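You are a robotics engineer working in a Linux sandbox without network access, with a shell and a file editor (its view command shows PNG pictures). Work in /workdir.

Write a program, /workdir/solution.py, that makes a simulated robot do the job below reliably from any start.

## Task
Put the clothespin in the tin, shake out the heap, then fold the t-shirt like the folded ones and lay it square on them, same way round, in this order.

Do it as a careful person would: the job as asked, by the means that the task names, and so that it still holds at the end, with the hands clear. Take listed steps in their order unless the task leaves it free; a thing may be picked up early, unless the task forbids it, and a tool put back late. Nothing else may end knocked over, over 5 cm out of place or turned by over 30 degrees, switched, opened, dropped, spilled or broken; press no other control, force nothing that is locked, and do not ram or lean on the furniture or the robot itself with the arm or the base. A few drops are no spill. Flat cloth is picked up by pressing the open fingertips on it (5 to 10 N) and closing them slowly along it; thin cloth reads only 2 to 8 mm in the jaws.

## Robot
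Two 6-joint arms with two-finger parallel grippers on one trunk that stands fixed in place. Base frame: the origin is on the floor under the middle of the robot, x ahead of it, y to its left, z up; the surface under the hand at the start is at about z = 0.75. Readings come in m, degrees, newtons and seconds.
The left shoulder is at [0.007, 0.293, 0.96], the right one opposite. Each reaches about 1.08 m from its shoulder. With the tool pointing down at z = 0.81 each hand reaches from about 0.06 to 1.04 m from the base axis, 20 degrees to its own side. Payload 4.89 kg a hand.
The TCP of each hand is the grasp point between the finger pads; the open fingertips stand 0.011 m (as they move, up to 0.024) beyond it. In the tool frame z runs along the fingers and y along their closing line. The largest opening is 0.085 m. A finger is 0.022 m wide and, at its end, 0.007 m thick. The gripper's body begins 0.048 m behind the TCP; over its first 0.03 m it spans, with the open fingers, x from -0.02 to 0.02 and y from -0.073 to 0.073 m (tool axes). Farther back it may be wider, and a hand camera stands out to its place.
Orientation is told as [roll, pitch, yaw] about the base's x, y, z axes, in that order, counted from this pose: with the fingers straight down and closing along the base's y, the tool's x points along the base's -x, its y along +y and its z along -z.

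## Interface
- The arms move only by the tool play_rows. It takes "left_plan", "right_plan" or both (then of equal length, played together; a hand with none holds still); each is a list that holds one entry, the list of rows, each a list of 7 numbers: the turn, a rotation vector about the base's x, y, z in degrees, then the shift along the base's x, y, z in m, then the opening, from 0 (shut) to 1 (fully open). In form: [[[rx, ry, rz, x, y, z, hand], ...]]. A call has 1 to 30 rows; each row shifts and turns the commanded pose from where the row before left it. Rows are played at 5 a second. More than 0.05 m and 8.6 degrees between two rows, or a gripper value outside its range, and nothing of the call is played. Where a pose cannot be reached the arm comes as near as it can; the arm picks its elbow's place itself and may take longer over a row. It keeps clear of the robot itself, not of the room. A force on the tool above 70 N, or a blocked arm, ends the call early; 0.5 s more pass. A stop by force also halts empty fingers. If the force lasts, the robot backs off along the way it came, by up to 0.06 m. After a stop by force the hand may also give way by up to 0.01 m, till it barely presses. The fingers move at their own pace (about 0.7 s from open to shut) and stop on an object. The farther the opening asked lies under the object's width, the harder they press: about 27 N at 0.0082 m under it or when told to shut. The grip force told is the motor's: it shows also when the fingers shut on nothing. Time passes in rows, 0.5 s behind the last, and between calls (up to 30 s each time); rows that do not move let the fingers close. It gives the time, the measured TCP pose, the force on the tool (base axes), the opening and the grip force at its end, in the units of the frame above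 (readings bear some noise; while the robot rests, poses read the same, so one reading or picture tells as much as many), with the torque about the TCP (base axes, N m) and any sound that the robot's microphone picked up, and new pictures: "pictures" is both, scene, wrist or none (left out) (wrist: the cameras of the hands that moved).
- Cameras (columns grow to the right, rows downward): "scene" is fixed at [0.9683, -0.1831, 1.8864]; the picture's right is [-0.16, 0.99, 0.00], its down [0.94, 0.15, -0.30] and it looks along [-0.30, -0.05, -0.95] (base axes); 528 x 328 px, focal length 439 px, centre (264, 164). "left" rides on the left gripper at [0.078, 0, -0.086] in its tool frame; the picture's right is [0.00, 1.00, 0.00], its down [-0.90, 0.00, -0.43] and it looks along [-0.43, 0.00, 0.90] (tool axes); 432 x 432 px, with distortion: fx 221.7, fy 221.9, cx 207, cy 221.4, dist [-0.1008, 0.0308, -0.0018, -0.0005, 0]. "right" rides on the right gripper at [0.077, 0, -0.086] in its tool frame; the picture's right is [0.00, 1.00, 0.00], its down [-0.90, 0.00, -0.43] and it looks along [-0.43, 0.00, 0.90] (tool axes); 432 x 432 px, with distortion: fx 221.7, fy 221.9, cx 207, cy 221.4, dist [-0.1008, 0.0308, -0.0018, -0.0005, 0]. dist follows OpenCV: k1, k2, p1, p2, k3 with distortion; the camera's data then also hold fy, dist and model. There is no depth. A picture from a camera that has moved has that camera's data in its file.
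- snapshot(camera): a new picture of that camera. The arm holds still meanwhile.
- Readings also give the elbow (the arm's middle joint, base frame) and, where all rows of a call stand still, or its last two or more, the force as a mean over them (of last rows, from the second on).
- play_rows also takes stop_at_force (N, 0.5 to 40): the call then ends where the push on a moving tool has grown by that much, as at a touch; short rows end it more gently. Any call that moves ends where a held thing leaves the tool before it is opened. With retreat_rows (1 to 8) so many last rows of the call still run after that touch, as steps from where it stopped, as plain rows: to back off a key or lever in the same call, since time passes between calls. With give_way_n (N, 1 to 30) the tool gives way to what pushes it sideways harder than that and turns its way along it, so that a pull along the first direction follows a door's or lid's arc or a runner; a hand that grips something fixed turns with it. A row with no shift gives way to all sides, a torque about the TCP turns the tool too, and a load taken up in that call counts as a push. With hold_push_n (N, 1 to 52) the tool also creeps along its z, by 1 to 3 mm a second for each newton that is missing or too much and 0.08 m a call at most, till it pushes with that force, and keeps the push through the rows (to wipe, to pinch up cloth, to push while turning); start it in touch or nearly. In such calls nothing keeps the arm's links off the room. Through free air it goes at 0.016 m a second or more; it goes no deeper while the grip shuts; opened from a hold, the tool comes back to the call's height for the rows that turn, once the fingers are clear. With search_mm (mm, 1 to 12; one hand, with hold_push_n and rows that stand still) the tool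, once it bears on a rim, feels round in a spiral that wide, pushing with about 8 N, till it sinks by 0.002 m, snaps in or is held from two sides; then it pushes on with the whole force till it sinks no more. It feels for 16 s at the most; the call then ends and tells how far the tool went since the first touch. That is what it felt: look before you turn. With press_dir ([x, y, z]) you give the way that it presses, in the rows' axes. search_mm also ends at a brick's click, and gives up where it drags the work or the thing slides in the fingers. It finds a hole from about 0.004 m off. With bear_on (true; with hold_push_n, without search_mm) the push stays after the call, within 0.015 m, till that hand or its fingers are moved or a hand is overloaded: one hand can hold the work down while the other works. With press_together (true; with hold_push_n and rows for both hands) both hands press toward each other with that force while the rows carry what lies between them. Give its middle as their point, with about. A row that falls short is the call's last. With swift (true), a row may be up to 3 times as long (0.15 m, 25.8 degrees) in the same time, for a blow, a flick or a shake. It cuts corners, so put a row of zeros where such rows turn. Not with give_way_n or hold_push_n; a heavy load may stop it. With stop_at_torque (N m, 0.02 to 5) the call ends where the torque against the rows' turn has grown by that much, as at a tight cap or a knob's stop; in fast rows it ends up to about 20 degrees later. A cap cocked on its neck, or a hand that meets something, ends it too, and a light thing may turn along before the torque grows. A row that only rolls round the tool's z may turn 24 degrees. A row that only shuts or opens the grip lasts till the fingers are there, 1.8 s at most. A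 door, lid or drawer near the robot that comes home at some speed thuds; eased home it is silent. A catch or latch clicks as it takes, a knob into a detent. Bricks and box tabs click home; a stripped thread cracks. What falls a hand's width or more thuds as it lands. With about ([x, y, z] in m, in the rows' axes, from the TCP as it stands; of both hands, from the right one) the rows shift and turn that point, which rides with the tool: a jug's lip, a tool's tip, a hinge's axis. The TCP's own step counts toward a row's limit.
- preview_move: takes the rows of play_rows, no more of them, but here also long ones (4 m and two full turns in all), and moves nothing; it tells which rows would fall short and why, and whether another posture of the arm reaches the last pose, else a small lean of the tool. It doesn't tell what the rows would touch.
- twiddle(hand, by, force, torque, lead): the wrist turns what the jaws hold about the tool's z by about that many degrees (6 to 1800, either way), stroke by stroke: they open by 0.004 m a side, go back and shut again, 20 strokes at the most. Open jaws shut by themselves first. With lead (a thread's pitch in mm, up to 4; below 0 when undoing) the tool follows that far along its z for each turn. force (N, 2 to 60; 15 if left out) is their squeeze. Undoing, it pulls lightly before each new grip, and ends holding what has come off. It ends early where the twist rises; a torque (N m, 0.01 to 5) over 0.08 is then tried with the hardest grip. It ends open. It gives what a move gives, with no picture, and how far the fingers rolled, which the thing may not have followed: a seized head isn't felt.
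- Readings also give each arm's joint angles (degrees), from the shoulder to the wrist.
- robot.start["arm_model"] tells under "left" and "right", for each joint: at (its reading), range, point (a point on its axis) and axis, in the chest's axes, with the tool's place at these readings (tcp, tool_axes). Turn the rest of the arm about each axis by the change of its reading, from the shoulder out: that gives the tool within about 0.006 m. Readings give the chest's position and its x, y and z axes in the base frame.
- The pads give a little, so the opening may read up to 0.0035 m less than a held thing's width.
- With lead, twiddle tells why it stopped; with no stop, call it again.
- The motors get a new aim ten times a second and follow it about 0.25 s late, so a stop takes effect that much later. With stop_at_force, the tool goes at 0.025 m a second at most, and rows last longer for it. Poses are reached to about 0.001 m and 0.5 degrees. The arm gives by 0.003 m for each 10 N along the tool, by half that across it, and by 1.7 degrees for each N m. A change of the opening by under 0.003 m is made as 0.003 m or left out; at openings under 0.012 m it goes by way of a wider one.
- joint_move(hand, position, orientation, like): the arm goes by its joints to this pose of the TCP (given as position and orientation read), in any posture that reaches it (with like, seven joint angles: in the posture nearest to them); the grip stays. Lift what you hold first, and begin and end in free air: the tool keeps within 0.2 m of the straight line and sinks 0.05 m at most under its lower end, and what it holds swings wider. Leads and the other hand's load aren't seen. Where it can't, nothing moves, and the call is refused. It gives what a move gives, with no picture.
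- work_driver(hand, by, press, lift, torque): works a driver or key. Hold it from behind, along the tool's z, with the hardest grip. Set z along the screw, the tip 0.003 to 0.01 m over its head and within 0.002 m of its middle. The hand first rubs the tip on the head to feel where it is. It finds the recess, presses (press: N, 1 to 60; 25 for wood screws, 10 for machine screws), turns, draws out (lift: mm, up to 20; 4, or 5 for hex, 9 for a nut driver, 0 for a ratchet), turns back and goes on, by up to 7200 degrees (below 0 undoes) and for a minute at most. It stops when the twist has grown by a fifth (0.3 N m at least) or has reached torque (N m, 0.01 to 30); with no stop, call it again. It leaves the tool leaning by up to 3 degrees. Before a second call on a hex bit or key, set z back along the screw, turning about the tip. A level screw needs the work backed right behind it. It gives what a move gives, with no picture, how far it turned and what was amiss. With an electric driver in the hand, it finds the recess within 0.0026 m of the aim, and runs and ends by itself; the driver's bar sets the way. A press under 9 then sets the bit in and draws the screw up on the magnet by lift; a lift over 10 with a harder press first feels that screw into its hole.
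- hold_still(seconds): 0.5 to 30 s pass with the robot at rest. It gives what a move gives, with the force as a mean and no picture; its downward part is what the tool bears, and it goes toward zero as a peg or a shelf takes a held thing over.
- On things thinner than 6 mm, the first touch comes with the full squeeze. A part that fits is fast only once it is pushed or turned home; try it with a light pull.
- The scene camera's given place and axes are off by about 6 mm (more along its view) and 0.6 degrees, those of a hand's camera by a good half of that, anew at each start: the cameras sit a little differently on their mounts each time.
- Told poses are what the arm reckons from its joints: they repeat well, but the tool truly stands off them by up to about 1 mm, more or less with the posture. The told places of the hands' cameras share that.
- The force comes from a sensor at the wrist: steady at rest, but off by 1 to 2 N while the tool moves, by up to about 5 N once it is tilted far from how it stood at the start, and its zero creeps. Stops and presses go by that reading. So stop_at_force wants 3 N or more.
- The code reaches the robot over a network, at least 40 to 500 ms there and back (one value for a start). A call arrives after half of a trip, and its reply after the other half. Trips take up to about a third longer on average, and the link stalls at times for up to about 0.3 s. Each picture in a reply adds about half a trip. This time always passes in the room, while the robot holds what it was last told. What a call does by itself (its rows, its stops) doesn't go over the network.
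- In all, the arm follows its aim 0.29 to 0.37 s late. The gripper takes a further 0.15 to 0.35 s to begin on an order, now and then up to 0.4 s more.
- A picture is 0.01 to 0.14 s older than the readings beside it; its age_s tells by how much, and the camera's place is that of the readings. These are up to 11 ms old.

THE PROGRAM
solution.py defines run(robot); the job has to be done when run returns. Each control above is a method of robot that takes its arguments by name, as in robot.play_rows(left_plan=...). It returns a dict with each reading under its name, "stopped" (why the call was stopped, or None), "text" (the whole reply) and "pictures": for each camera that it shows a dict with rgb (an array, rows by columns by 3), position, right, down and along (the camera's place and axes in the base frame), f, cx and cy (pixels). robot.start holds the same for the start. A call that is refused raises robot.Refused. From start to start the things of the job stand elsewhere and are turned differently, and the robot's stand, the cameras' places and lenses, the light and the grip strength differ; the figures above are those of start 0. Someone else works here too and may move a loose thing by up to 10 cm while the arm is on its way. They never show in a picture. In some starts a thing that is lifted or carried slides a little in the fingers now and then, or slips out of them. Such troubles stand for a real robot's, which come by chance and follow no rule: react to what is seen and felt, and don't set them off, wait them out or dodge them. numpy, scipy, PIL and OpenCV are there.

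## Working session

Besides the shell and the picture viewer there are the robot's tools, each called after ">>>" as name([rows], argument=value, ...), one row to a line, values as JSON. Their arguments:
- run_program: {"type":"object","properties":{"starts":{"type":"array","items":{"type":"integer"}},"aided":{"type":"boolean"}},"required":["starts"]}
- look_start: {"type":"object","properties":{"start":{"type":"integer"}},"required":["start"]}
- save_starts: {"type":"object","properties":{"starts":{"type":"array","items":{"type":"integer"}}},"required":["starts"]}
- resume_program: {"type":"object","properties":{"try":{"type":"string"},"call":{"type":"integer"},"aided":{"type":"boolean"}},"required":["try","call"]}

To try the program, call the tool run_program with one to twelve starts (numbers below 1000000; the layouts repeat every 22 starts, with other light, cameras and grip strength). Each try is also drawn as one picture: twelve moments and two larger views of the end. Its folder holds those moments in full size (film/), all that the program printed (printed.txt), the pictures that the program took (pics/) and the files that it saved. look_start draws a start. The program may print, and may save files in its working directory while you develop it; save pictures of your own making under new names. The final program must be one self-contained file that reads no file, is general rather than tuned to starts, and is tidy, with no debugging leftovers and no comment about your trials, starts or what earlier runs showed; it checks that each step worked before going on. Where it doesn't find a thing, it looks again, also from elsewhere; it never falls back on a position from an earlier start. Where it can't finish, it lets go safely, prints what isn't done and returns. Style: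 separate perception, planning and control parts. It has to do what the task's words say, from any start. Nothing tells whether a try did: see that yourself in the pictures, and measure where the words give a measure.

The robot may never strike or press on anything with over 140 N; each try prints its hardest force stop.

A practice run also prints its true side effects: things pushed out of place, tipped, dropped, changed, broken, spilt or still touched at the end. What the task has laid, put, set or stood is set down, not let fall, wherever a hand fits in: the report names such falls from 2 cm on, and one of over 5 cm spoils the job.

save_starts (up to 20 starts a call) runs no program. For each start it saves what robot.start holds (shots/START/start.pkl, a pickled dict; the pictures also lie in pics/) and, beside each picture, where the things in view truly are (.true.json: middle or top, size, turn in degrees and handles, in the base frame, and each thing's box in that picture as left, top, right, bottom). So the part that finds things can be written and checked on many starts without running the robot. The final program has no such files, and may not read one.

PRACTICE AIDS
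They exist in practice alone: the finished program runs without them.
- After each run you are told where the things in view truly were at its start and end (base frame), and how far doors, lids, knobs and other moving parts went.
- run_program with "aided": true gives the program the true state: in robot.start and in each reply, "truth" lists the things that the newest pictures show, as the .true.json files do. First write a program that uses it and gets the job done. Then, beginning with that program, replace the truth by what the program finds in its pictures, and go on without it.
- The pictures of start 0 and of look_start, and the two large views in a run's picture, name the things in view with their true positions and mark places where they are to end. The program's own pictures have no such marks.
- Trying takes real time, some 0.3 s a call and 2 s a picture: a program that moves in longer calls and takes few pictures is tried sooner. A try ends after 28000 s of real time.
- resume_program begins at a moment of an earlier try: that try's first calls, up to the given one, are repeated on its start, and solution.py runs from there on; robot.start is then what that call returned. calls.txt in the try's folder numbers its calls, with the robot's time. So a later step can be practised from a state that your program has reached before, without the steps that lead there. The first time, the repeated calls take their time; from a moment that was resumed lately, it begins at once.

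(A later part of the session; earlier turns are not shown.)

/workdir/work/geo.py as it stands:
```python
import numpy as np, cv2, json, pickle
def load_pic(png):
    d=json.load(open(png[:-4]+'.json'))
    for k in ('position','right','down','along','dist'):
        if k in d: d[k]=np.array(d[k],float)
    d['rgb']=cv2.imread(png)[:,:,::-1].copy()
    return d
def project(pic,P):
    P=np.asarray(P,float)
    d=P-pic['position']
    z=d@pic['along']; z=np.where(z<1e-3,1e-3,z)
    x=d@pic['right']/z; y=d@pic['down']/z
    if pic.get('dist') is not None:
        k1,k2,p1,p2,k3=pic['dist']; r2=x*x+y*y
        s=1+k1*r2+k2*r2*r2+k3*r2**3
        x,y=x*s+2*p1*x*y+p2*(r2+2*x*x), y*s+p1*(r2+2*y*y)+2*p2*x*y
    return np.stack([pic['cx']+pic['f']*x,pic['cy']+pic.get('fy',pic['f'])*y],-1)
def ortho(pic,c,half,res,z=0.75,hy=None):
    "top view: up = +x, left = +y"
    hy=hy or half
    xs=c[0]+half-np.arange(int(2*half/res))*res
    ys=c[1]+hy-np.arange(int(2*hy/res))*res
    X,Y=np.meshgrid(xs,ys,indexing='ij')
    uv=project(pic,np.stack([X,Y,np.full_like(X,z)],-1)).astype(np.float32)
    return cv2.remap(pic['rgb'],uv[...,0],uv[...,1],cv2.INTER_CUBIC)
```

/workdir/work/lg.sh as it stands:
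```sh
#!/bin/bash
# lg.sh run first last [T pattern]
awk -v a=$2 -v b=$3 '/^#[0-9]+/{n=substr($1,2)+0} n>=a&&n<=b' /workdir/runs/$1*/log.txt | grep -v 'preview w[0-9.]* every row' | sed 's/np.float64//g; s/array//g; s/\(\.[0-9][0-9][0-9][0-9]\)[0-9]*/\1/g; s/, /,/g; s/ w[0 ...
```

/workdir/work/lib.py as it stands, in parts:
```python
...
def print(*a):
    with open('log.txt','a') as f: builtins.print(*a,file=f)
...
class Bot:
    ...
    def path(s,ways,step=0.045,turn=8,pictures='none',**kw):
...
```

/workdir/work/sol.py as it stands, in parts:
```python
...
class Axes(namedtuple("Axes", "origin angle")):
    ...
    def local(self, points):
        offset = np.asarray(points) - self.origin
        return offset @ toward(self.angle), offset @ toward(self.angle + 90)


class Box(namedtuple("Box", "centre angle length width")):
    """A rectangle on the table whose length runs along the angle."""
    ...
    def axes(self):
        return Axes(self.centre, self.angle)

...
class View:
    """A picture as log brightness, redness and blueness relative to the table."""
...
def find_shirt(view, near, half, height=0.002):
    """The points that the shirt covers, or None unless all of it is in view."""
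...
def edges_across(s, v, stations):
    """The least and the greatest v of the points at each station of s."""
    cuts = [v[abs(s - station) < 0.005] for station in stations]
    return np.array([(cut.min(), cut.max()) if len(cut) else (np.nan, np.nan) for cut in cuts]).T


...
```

View /workdir/work/o.png

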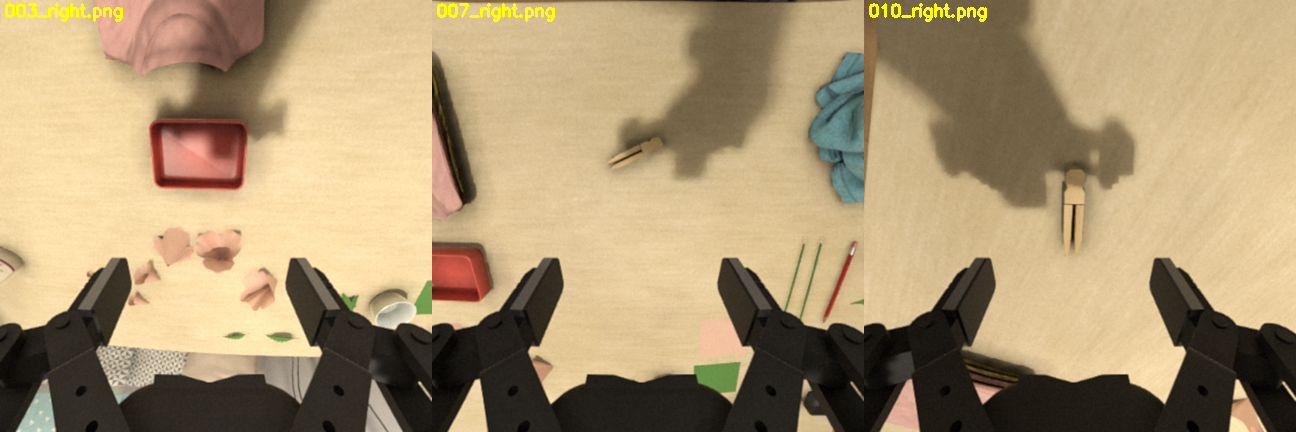

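```bash
cd /workdir; W=250 bash work/lg.sh 054_start264 76 103 | grep -v "look<look\|snapshot"; echo; W=250 bash work/lg.sh 054_start307 96 116 | grep -v "look<look\|snapshot"; cat work/seq.py
```

```text
  * area 0.1391 hem Axes(origin=([ 0.593,-0.292]),angle=20)
  * body Box(centre=([ 0.786,-0.219]),angle=(19.9831),length=(0.4177),width=(0.3221)) 1.0338 False
#80 128.0 n7 travel<pinch<move_cloth L [0.828,-0.012,0.851] [0,0,20] F[0.2,-0.1,-0.5] o0.0441 R [0.558,-0.145,0.852] [0,0,20] F[-0.1,0.1,0.7] o0.0430 
#83 129.7 n4 pinch<move_cloth<fold_side L [0.828,-0.012,0.775] [0,0,20] F[-0.5,-0.6,5.7] o0.0444 R [0.559,-0.146,0.774] [0,0,20] F[-0.1,0.0,6.8] o0.0437 
#84 131.0 n3 draw<pinch<move_cloth L [0.836,-0.032,0.778] [0,0,20] F[0.2,0.6,5.3] o0.0032 R [0.566,-0.165,0.776] [0,0,20] F[-0.6,1.9,5.5] o0.0024 
#85 133.4 n8 lay<move_cloth<fold_side L [0.872,-0.16,0.788] [-15,-20,23] F[0.1,0.5,1.3] o0.0032 R [0.595,-0.246,0.786] [30,0,20] F[-1.8,-0.2,0.8] o0.0024 
#86 135.3 n6 draw<lay<move_cloth L [0.882,-0.186,0.884] [-24,-22,25] F[0.8,-0.8,-0.5] o0.0325 R [0.605,-0.273,0.886] [30,0,20] F[-2.3,-0.8,0.0] o0.0304 
  * bulge -0.0031
#92 145.6 n22 travel<pinch<move_cloth L [0.637,-0.414,0.854] [0,35,155] F[1.3,-0.8,-0.1] o0.0430 R [0.942,-0.373,0.854] [0,-10,20] F[0.1,-0.7,0.8] o0.0448 
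#95 147.4 n4 pinch<move_cloth<fold_side L [0.637,-0.413,0.776] [0,35,155] F[0.8,0.0,2.2] o0.0430 R [0.942,-0.372,0.777] [0,-10,20] F[-0.8,-1.5,7.0] o0.0448 
#96 149.6 n3 draw<pinch<move_cloth L [0.645,-0.394,0.777] [0,35,155] F[-0.1,-1.0,4.0] o0.0024 R [0.934,-0.35,0.779] [0,-10,20] F[-0.5,0.4,5.8] o0.0035 
#97 153.6 n12 lay<move_cloth<fold_side L [0.628,-0.32,0.785] [22,-21,-119] F[1.3,-0.7,-0.4] o0.0021 R [0.88,-0.189,0.79] [0,0,20] F[0.0,-1.1,2.2] o0.0035 
#98 155.4 n6 draw<lay<move_cloth L [0.618,-0.29,0.886] [22,-21,-119] F[1.1,-0.7,-1.7] o0.0301 R [0.869,-0.16,0.889] [0,0,20] F[0.0,-0.1,1.0] o0.0315 
  * bulge -0.0128
  * strip Box(centre=([ 0.779,-0.217]),angle=(17.9219),length=(0.4252),width=(0.1546)) 0.9823

#96 157.2 n3 draw<pinch<move_cloth L [0.455,-0.254,0.776] [0,0,-179] F[0.5,-2.0,4.3] o0.0032 R [0.717,-0.31,0.778] [0,0,1] F[-1.1,-1.9,4.5] o0.0027 
#97 160.5 n12 lay<move_cloth<fold_side L [0.454,-0.172,0.786] [30,0,-179] F[-1.2,0.4,-0.1] o0.0027 R [0.713,-0.109,0.787] [-30,0,1] F[0.1,-2.4,0.3] o0.0027 
#98 162.6 n6 draw<lay<move_cloth L [0.452,-0.142,0.886] [30,0,-179] F[-1.9,0.2,-1.3] o0.0300 R [0.714,-0.08,0.885] [-30,0,1] F[0.3,-2.5,-0.4] o0.0320 
  * bulge -0.0004
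  * strip Box(centre=([ 0.631,-0.13 ]),angle=(361.8623),length=(0.4199),width=(0.1653)) 1.0081
#104 172.1 n9 travel<pinch<move_cloth L [0.835,-0.065,0.852] [2,-1,-88] F[0.0,0.6,-0.2] o0.0440 R [0.83,-0.184,0.852] [0,0,92] F[-0.3,-0.4,-0.2] o0.0445 
#107 174.8 n4 pinch<move_cloth<fold_across L [0.836,-0.065,0.776] [0,0,-88] F[0.5,0.9,3.4] o0.0440 R [0.83,-0.185,0.776] [0,0,92] F[0.2,-1.4,3.5] o0.0445 
#108 177.0 n3 draw<pinch<move_cloth L [0.814,-0.065,0.778] [0,0,-88] F[1.2,0.2,4.1] o0.0025 R [0.809,-0.185,0.778] [0,0,92] F[0.4,0.2,4.3] o0.0013 
#109 178.4 n20 lay<move_cloth<fold_across L [0.786,-0.066,0.843] [4,0,-88] F[0.2,0.0,-0.3] o0.0025 R [0.782,-0.186,0.843] [-5,0,92] F[0.3,-0.1,-0.9] o0.0000 STOP stopped in row 3 (right hand): the held thing left the tool; the commanded pose is now t
      > stopped in row 3 (right hand): the held thing left the tool; the commanded pose is now the measured one
#110 181.2 n10 draw<lay<move_cloth L [0.847,-0.063,0.803] [0,0,-88] F[0.7,0.3,0.3] o0.0315 R [0.853,-0.184,0.818] [0,0,92] F[-0.8,-0.4,-0.6] o0.0307 
      > left hand out of reach,approached as far as the arm can: row 8 (row 8: joint 3 at its end (1 is at the shoulder); short by 0.019 m and 0.0 degrees)
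  * trouble: the hands were held up
#111 182.7 n5 let_go<done L [0.846,-0.062,0.834] [0,0,-88] F[-0.8,-0.4,0.1] o0.0405 R [0.853,-0.184,0.854] [0,0,92] F[-0.2,-0.1,-0.5] o0.0400 
      > left hand out of reach,approached as far as the arm can: row 3 (row 3: joint 3 at its end (1 is at the shoulder); short by 0.01 m and 0.0 degrees)
  * area 0.0716 hem None
"seq.py run [first last]: the shirt as seen in each look"
import sys,glob,re; sys.path.insert(0,'/workdir/work')
from geo import *; from montage import montage; import sol
ims=[];lab=[]
half=0.3
for a in sys.argv[1:]:
    a,*rg=a.split(':'); d=glob.glob('/workdir/runs/'+a+'*')[0]; L=[]
    snaps=[l for l in open(d+'/log.txt') if 'snapshot' in l]
    fs=[f for f in sorted(glob.glob(d+'/pics/*.png')) if '/000_' not in f]
    for f,l in zip(fs[-len(snaps):],snaps):
        if 'locate' not in l: continue
        p=load_pic(f)
        try: v=sol.View(p,0.085)
        except Exception: continue
        al=p['along']; c=(p['position']+al*(0.75-p['position'][2])/al[2])[:2]-(0.13,0)
        pts=sol.find_shirt(v,c,0.45)
        if pts is None or np.linalg.norm(pts.mean(0)-c)>0.25: continue
        c=np.round((pts.min(0)+pts.max(0))/2,2)
        L.append((ortho(p,c,half,0.002,0.755)[:,:,::-1].copy(),'%s %s %.2f %.2f'%(d[-3:],l.split()[0],*c)))
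    L=L[slice(*[int(x) if x else None for x in rg])] if rg else L
    ims+=[x[0] for x in L]; lab+=[x[1] for x in L]
cv2.imwrite('/workdir/work/o.png',montage(ims,5,1,lab))
```

```bash
cd /workdir; W=210 bash work/lg.sh 054_start306 88 165 | grep -v "look<look\|snapshot\|draw<lay\|travel"; python3 work/seq.py 054_start264:2:6 054_start306:3:10 054_start307:2:6
```

```text
  * area 0.1362 hem Axes(origin=([0.384,0.297]),angle=20)
  * body Box(centre=([0.576,0.369]),angle=(21.3895),length=(0.4115),width=(0.3178)) 1.0418 False
#96 198.7 n4 pinch<move_cloth<fold_side L [0.353,0.444,0.775] [0,10,22] F[0.5,0.2,6.0] o0.0441 
#97 201.2 n3 draw<pinch<move_cloth L [0.362,0.424,0.777] [0,10,22] F[0.7,0.0,4.0] o0.0039 
#98 203.4 n6 lay<move_cloth<fold_side L [0.393,0.333,0.786] [30,0,22] F[0.1,-0.5,0.5] o0.0039 
  * bulge 0.0870
#107 213.4 n4 pinch<move_cloth<fold_side L [0.625,0.574,0.773] [0,0,22] F[-1.0,0.0,6.8] o0.0456 
#108 215.8 n3 draw<pinch<move_cloth L [0.633,0.552,0.776] [0,0,22] F[0.0,-0.1,2.4] o0.0036 STOP stopped in row 3 (left hand): the held thing left the tool; the commanded pose is now the measured one
      > stopped in row 3 (left hand): the held thing left the tool; the commanded pose is now the measured one
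#109 216.9 n1 draw<pinch<move_cloth L [0.633,0.552,0.776] [0,0,22] F[0.0,-1.2,4.7] o0.0036 
#110 219.3 n6 lay<move_cloth<fold_side L [0.682,0.425,0.786] [30,0,21] F[-0.1,-0.2,0.1] o0.0036 
  * bulge -0.0009
#115 preview w1.9 left hand would fall short: row 12,13 (row 12: the arm would meet the other arm; short by 0.013 m and 1.0 degrees; another posture of the arm reaches the last pose) | right hand would fall sho
#116 preview w0.8 left hand would fall short: row 11,12 (row 11: the arm would meet the other arm; short by 0.034 m and 1.0 degrees; another posture of the arm reaches the last pose) | right hand would fall sho
#117 preview w1.1 left hand would fall short: row 12,13 (row 12: the arm would meet the other arm; short by 0.024 m and 1.0 degrees; another posture of the arm reaches the last pose) | right hand would fall sho
#118 preview w1.3 left hand would fall short: row 11,12 (row 11: the arm would meet the other arm; short by 0.034 m and 1.0 degrees; another posture of the arm reaches the last pose) | right hand would fall sho
#119 preview w0.7 left hand would fall short: row 12,13 (row 12: the arm would meet the other arm; short by 0.013 m and 1.0 degrees; another posture of the arm reaches the last pose) | right hand would fall sho
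#120 preview w0.6 left hand would fall short: row 11,12 (row 11: the arm would meet the other arm; short by 0.033 m and 1.0 degrees; another posture of the arm reaches the last pose) | right hand would fall sho
#121 preview w1.3 left hand would fall short: row 12,13 (row 12: the arm would meet the other arm; short by 0.036 m and 1.0 degrees; another posture of the arm reaches the last pose) | right hand would fall sho
#122 preview w0.7 left hand would fall short: row 12,13 (row 12: the arm would meet the other arm; short by 0.045 m and 2.0 degrees; another posture of the arm reaches the last pose) | right hand would fall sho
#127 233.0 n4 pinch<move_cloth<fold_side L [0.458,0.161,0.773] [0,0,21] F[-1.2,0.1,6.9] o0.0441 
#128 234.5 n3 draw<pinch<move_cloth L [0.451,0.182,0.776] [0,0,21] F[0.3,-1.9,4.9] o0.0024 
#129 236.7 n6 lay<move_cloth<fold_side L [0.415,0.271,0.787] [-30,0,21] F[0.3,-0.7,1.9] o0.0024 
  * bulge 0.1251
#138 246.9 n4 pinch<move_cloth<fold_side L [0.726,0.196,0.773] [0,0,36] F[-0.7,-0.4,5.9] o0.0456 
#139 248.4 n3 draw<pinch<move_cloth L [0.712,0.214,0.776] [0,0,36] F[0.4,-1.3,4.3] o0.0024 
#140 251.8 n12 lay<move_cloth<fold_side L [0.629,0.424,0.787] [-29,-7,8] F[-0.1,-1.3,2.8] o0.0024 
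  * bulge 0.0172
#149 261.8 n4 pinch<move_cloth<fold_side L [0.593,0.276,0.774] [0,0,21] F[-1.2,-0.6,9.9] o0.0459 
#150 263.9 n3 draw<pinch<move_cloth L [0.584,0.296,0.778] [0,0,21] F[-0.1,-1.1,6.1] o0.0036 
#151 266.0 n6 lay<move_cloth<fold_side L [0.592,0.278,0.787] [-30,0,21] F[-0.1,-0.5,1.5] o0.0036 
  * bulge 0.0363
#160 276.0 n4 pinch<move_cloth<fold_side L [0.721,0.323,0.774] [0,0,22] F[-1.5,-0.7,8.4] o0.0456 
#161 277.4 n3 draw<pinch<move_cloth L [0.712,0.344,0.777] [0,0,22] F[0.8,-2.3,5.9] o0.0045 
#162 279.5 n6 lay<move_cloth<fold_side L [0.718,0.327,0.787] [-30,0,22] F[0.2,-0.7,1.3] o0.0039 
```

View /workdir/work/o.png

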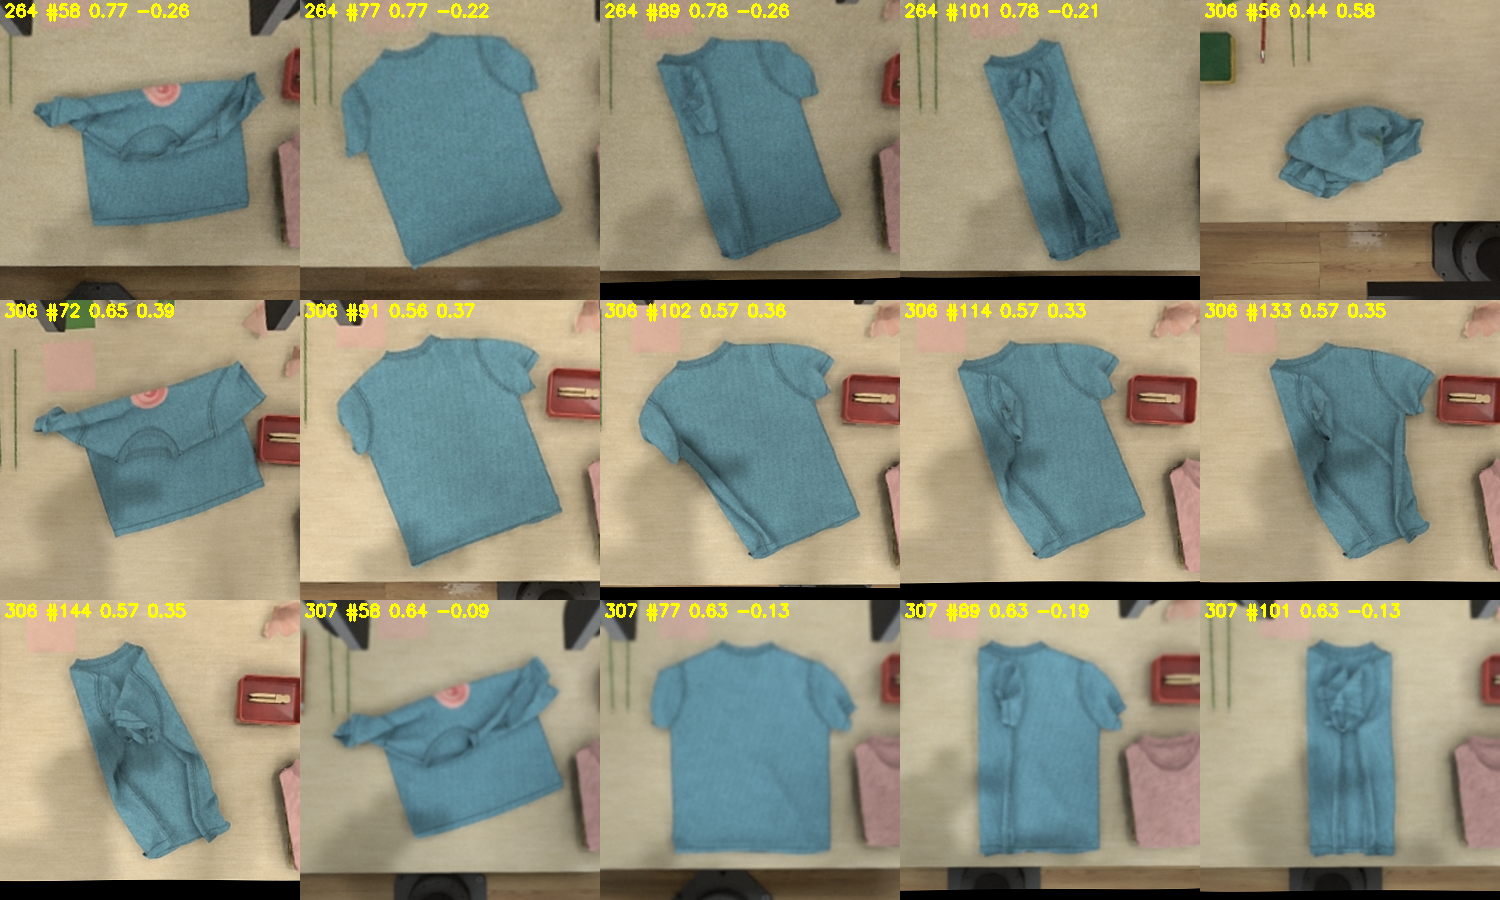

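```bash
cd /workdir; for d in runs/041* runs/048* runs/049* runs/053* runs/054*; do awk -v d=${d:5} '/\* strip/{f=1} f&&/draw<pinch/&&/ n3 /{o=""; for(i=1;i<=NF;i++) if($i~/^o0/) o=o" "$i; r=r"|"o} f&&/left the tool/&&/^#/{r=r" SLIP"} f&&/\* packet|trouble/{print d, r; exit}' $d/log.txt; done | column -c 200
cat > work/halves.py <<'E'
import sys,glob,re; sys.path.insert(0,'/workdir/work')
from geo import *; import sol
from sol import *
def nums(l): return [float(x) for x in re.findall(r'-?\d+\.\d*(?:e-?\d+)?',l.replace('float64',''))]
for pat in sys.argv[1:]:
  for d in sorted(glob.glob('/workdir/runs/'+pat+'*')):
    L=open(d+'/log.txt').read().split('\n'); fs=[f for f in sorted(glob.glob(d+'/pics/*.png')) if '/000_' not in f]
    k=-1; body=None; out=[]; n=sum('snapshot' in l and l.startswith('#') for l in L); fs=fs[-n:]
    for l in L:
        if 'snapshot' in l and l.startswith('#'): k+=1
        if l.startswith('  * pile') and body is None: pw=nums(l)[4]
        if l.startswith('  * body'): b=nums(l); body=Box(np.array(b[:2]),*b[2:5])
        if l.startswith('  * bulge'):
            p=find_shirt(View(load_pic(fs[k]),0.085),body.centre,0.42,0.008)
            s,v=body.axes.local(p); lo,hi=edges_across(s,v,np.array([-0.19,-0.1,0,0.1,0.16]))
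            out.append((hi,lo))
        if l.startswith('  * strip'): break
    if len(out)>=2: print(d[14:],'pile %.3f'%pw,'first',(out[0][0]*1000).round().astype(int),'then',(out[-1][0]*1000).round().astype(int),(out[-1][1]*1000).round().astype(int),len(out))
E
python3 work/halves.py 049 053 054 2>&1 | tail -24
```

```text
049_start233 pile 0.194 first [101 103 100  97  94] then [102 103 100 100  94] [-74 -76 -76 -73 -75] 2
049_start234 pile 0.189 first [73 82 81 81 83] then [73 82 81 81 83] [-80 -84 -84 -82 -83] 2
049_start235 pile 0.195 first [94 96 93 93 89] then [94 96 96 96 92] [-80 -81 -78 -81 -82] 2
049_start236 pile 0.191 first [87 87 84 81 81] then [84 87 87 85 87] [-79 -81 -78 -75 -76] 2
049_start239 pile 0.188 first [81 82 82 79 76] then [81 82 81 79 79] [-79 -81 -79 -79 -78] 2
049_start241 pile 0.191 first [75 78 78 78 75] then [75 78 84 84 84] [-93 -96 -90 -87 -90] 2
049_start244 pile 0.191 first [88 87 82 79 79] then [86 87 84 82 83] [-86 -91 -91 -90 -89] 2
049_start251 pile 0.195 first [87 92 89 86 85] then [86 92 89 86 87] [-85 -88 -85 -83 -80] 2
053_start264 pile 0.192 first [89 91 89 83 82] then [89 92 90 82 81] [-89 -90 -84 -81 -85] 2
053_start265 pile 0.192 first [85 88 85 81 77] then [85 89 87 82 77] [-87 -96 -90 -86 -84] 3
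053_start266 pile 0.194 first [89 92 90 89 88] then [86 89 90 89 88] [-86 -86 -84 -86 -87] 2
053_start267 pile 0.188 first [81 84 82 77 77] then [81 85 86 84 85] [-87 -87 -86 -85 -85] 2
053_start270 pile 0.194 first [86 89 85 84 84] then [88 89 85 84 84] [-89 -90 -93 -89 -83] 2
053_start277 pile 0.192 first [94 95 93 94 88] then [94 95 96 94 88] [-84 -82 -81 -80 -83] 2
053_start278 pile 0.190 first [86 87 82 79 79] then [80 81 81 79 79] [-92 -93 -90 -87 -87] 2
054_start264 pile 0.192 first [86 88 83 79 80] then [82 86 82 78 79] [-62 -68 -74 -76 -78] 2
054_start267 pile 0.188 first [79 81 79 79 77] then [77 81 82 85 87] [-91 -89 -85 -84 -84] 2
054_start273 pile 0.192 first [83 87 83 81 80] then [82 87 86 88 90] [-83 -84 -85 -84 -86] 2
054_start290 pile 0.185 first [78 78 78 75 74] then [78 79 83 84 86] [-94 -93 -89 -86 -86] 2
054_start297 pile 0.190 first [89 90 89 85 87] then [89 92 89 87 87] [-82 -84 -79 -78 -78] 2
054_start306 pile 0.189 first [ 69  90 112 183 152] then [66 76 66 46 32] [-121 -133 -136 -127 -127] 6
054_start307 pile 0.187 first [81 83 81 80 79] then [81 83 84 83 82] [-84 -89 -84 -83 -83] 2bash: column: command not found
```

```bash
cd /workdir; for d in runs/041* runs/048* runs/049* runs/053* runs/054*; do awk -v d=${d:5} '/\* strip/{f=1} f&&/draw<pinch/&&/ n3 /{o=""; for(i=1;i<=NF;i++) if($i~/^o0/) o=o" "substr($i,6); r=r"|"o} f&&/left the tool/&&/^#/{r=r" SLIP"} f&&/\* packet|trouble/{printf "%s %s;  ", substr(d,1,3) substr(d,10), r; exit}' $d/log.txt; done; echo; echo slips; grep -h -B0 "left the tool" runs/049*/log.txt runs/053*/log.txt runs/054*/log.txt runs/041*/log.txt | grep "^#" | awk '{print $5}' | sort | uniq -c
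```

```text
041174 | 24 19;  041176 | 23 27;  041177 | 51 31;  041179 | 20 00| 49| 00| 49| 44;  041184 | 27 20;  041187 | 20 28;  048224 | 20 35;  048225 ;  048226 | 16 16;  048227 | 29 16;  048229 ;  048230 ;  048232 | 27 00| 40| 25;  049233 | 28 19;  049234 | 35 49 SLIP;  049235 | 24 21;  049236 | 29 17;  049239 | 16 00| 40| 20;  049241 | 20 00| 39| 23;  049244 | 21 23;  049251 | 21 21;  053264 | 24 32;  053265 | 35 40;  053266 | 29 17;  053267 | 15 00| 52| 84;  053270 | 19 24;  053277 | 28 00| 40| 53;  053278 | 20 27;  054264 | 21 28;  054267 | 15 11| 34;  054273 | 20 28;  054290 | 00 20| 00| 20;  054297 | 31 31;  054307 | 25 13 SLIP;  
slips
      6 carry<put_peg_in_tin
      1 draw<move_cloth<fold
      1 draw<pinch<move_cloth
      1 draw<pinch<open_out
     22 draw<slide<line_up
      1 lay<move_cloth<fold_across
```

```bash
cd /workdir; cat work/exp.py; cat work/wrap_exp.py; sed -n 88,95p runs/054_start306/calls.txt | cut -c1-150
```

```text
import sol, numpy as np, os, json, fcntl, cv2
from sol import *
def take():
    with open('/workdir/work/queue.txt','r+') as f:
        fcntl.flock(f,fcntl.LOCK_EX); L=f.read().strip().split('\n'); f.seek(0); f.truncate(); f.write('\n'.join(L[1:])+'\n')
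    return L[0]
shots=[]
def keep(im): shots.append(cv2.resize(im[:,:,::-1],(432,432))); cv2.imwrite('shots.png',np.hstack(shots))
def snap(arms,cam): keep(arms.robot.snapshot(camera=cam)['pictures'][cam]['rgb'])
def watch(arms,target,z,frm,hand='left'):
    opts=[]
    for a in range(-60,61,10):
      for lean in(80,70,60,50):
        for d in(0.25,0.3,0.2,0.36):
          for yo in(0,180,90,-90):
            way=toward(frm+a); xy=target+d*way
            p=pose(xy,z-TABLE+d/np.tan(np.radians(lean)),unwound(hand,xy,frm+a+yo),-way*lean,OPEN)
            opts.append((abs(a)/30+(80-lean)/20+abs(d-0.25)*10+abs(yo)/200,p))
    for c,p in sorted(opts,key=lambda o:o[0]):
        if not Postures(hand,p[None]).fits[0]: continue
        r=plan_leg(arms.sent,{hand:p})
        if r: arms.follow(thinned(arms.sent,r),0.12,22); return
def j141(job):
    job.pile=Box(np.array([0.502,-0.068]),6,0.212,0.175); job.pile_top=0.040; job.shirt_at=np.array([0.542,0.273])
    return Box(np.array([0.542,0.273]),190.7,0.218,0.195)
def st(job,packet,**k):
    for n,v in k.items(): setattr(sol,n,v)
    job.stack(packet,Axes(packet.centre,packet.angle).at(-0.09))
    for v in job.views[-3:]: keep(v.picture['rgb'])
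def run(robot):
    line=take(); sol.print('variant',line); job=Job(robot); arms=job.arms
    eval(line)
def st2(job,packet,pile,**k):
    for n,v in k.items(): setattr(sol,n,v)
    job.move_cloth(plan_stacking(packet,pile,job.pile_top),0.03)
    job.shirt_at=pile.centre; job.see_packet(pile.angle,job.pile_top); keep(job.views[-1].picture['rgb'])
def k141(job):
    j141(job); return Box(np.array([0.641,0.29]),9.04,0.221,0.191), Box(np.array([0.501,-0.068]),5.94,0.214,0.177)
def press_slide(job,hand,a,b,top,yaw,force=10,step=0.045):
    arms=job.arms
    poses=np.array([pose(a,top,yaw,gap=0.08),pose(b,top,yaw,gap=0.08)])
    arms.travel({hand: moved(poses[0], up=0.08),OTHER[hand]: rest_pose(OTHER[hand], poses[0])})
    arms.follow({hand: [moved(poses[0], up=up) for up in (0.02, 0.008, 0.002)]})
    up = 0.002 + np.clip((arms.force(hand)[2] - force) * GIVE, -0.012, 0.015)
    arms.follow({hand: moved(poses, up=up)},step)
    arms.follow({hand: [moved(arms.sent[hand], up=0.08)]})
def push(job,hand,box,way,dist,step=0.03,half=None):
    arms=job.arms; w=toward(way); half=half or box.width/2+0.007
    yaw=unwound(hand,box.centre,way+180)      # camera behind
    if abs(wrap(yaw))>120: yaw=unwound(hand,box.centre,way)
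    a=pose(box.centre-(half+0.011+0.02)*w,0.008,yaw,10*w,gap=OPEN); b=moved(a,(dist+0.02)*w)
    a,b=nudged(hand,[a,b])
    arms.travel({hand: moved(a, up=0.1),OTHER[hand]: rest_pose(OTHER[hand], a)})
    arms.follow({hand:[moved(a,up=0.03),a]}); arms.follow({hand:[b]},step); arms.follow({hand:[moved(b,-0.02*w),moved(b,-0.02*w,0.1)]})
def pilemove(job,mode):
    pile=job.see_pile(); sol.print('pile',pile); keep(job.views[-1].picture['rgb'])
    for sg in (1,-1):
        if mode=='press': press_slide(job,'right',pile.centre,pile.centre+sg*np.array([0.0,0.25]),0.042,0)
        else: push(job,'right',pile,pile.angle+sg*90,0.25)
        pile=job.see_pile(pile.centre+sg*np.array([0,0.25])); sol.print('pile',pile); keep(job.views[-1].picture['rgb'])
def base(job,pile,at,top=0.041):
    job.pile=Box(np.array(pile[:2]),pile[2],0.229,0.191); job.pile_top=top; job.shirt_at=np.array(at)
def cross(job,angle,arc=0.75,step=0.035,shape=1.0,lean=30,cap=1):
    def fr(grip,crease,landing):
        radius, along = crease.local(grip.point)
        shares = np.linspace(0, 1, 7)[1:]
        poses = [pose(crease.at(radius * np.cos(np.pi * t), along),
                  0.004 + (landing - 0.004) * t + min(cap,arc * radius * np.sin(np.pi * t**shape)),
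                  grip.heading, lean * t * toward(crease.angle), 0) for t in shares]
        return Route(np.array(poses), 1 - 2 * shares)
    sol.fold_route=fr
    points,_=job.see_shirt(level=0.008); strip=fit_box(points,angle); sol.print('strip',strip)
    moves=job.arms.first_in_reach(plan_cross_fold(points,strip,0.233))
    job.arms.pinch(moves)
    job.arms.draw({h:m.carry for h,m in moves.items()},step)
    job.arms.draw({h:m.leave for h,m in moves.items()})
    job.shirt_at=strip.axes.at(-0.12); job.see_packet()
def pegonly(job): sol.print("result",job.attempt(job.put_peg_in_tin,3))
def beside(job,gap,ang=0):
    arms=job.arms; tin,_=job.see_tin(); hand,take,put=job.pick_peg(tin)
    side=np.sign(tin.axes.local(take[:2])[1]); w=side*toward(tin.angle+90)
    put=moved(put,w*(tin.width/2+0.04),-0.006); put[YAW]+=ang
    arms.carry({hand:[moved(take,up=0.052,gap=0),moved(put,up=0.052),put]})
    arms.follow({hand:[moved(put,gap=0.03),moved(put,up=0.04,gap=0.03)]})
    arms.slide(hand,np.array([moved(put,-s*w,0.013,0) for s in (0,0.04-0.0085-gap)]))
    pegonly(job)
def shifted(job,d):
    orig=job.see_tin; n=[0]
    def st(near=None):
        t,v=orig(near); n[0]+=1
        return (t._replace(centre=t.centre+d) if n[0]==1 else t),v
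    job.see_tin=st; pegonly(job)
def dropat(job,s,v,ang=0):
    arms=job.arms; tin,_=job.see_tin(); hand,take,put=job.pick_peg(tin)
    a=tin.axes; ls,lv=a.local(take[:2]); p=moved(put,up=0.046); p[:2]=a.at(np.sign(ls)*s,np.sign(lv)*v); p[YAW]+=ang
    arms.carry({hand:[moved(take,up=0.052,gap=0),p]})
    arms.follow({hand:[moved(p,gap=0.03)]*2}); arms.let_go()
    pegonly(job)
def shifted(job,d):
    orig=job.pick_peg; 
    def pp(tin):
        h,t,p=orig(tin); p[:2]+=d; return h,t,p
    job.pick_peg=pp; o=sol.shows_tin_at
    sol.shows_tin_at=lambda v,t:(sol.print('at',o(v,t),o(v,t._replace(centre=t.centre+d))),o(v,t._replace(centre=t.centre+d)))[1]
    pegonly(job)
import sys; sys.path.insert(0,'/workdir/work')
import harness, exp
def run(robot): harness.launch(robot, exp.run)
88 188.4 s snapshot
89 188.9 s preview_move
90 191.0 s play_rows
91 191.3 s snapshot
92 193.8 s preview_move
93 194.1 s preview_move
94 196.6 s play_rows
95 196.9 s snapshot
```

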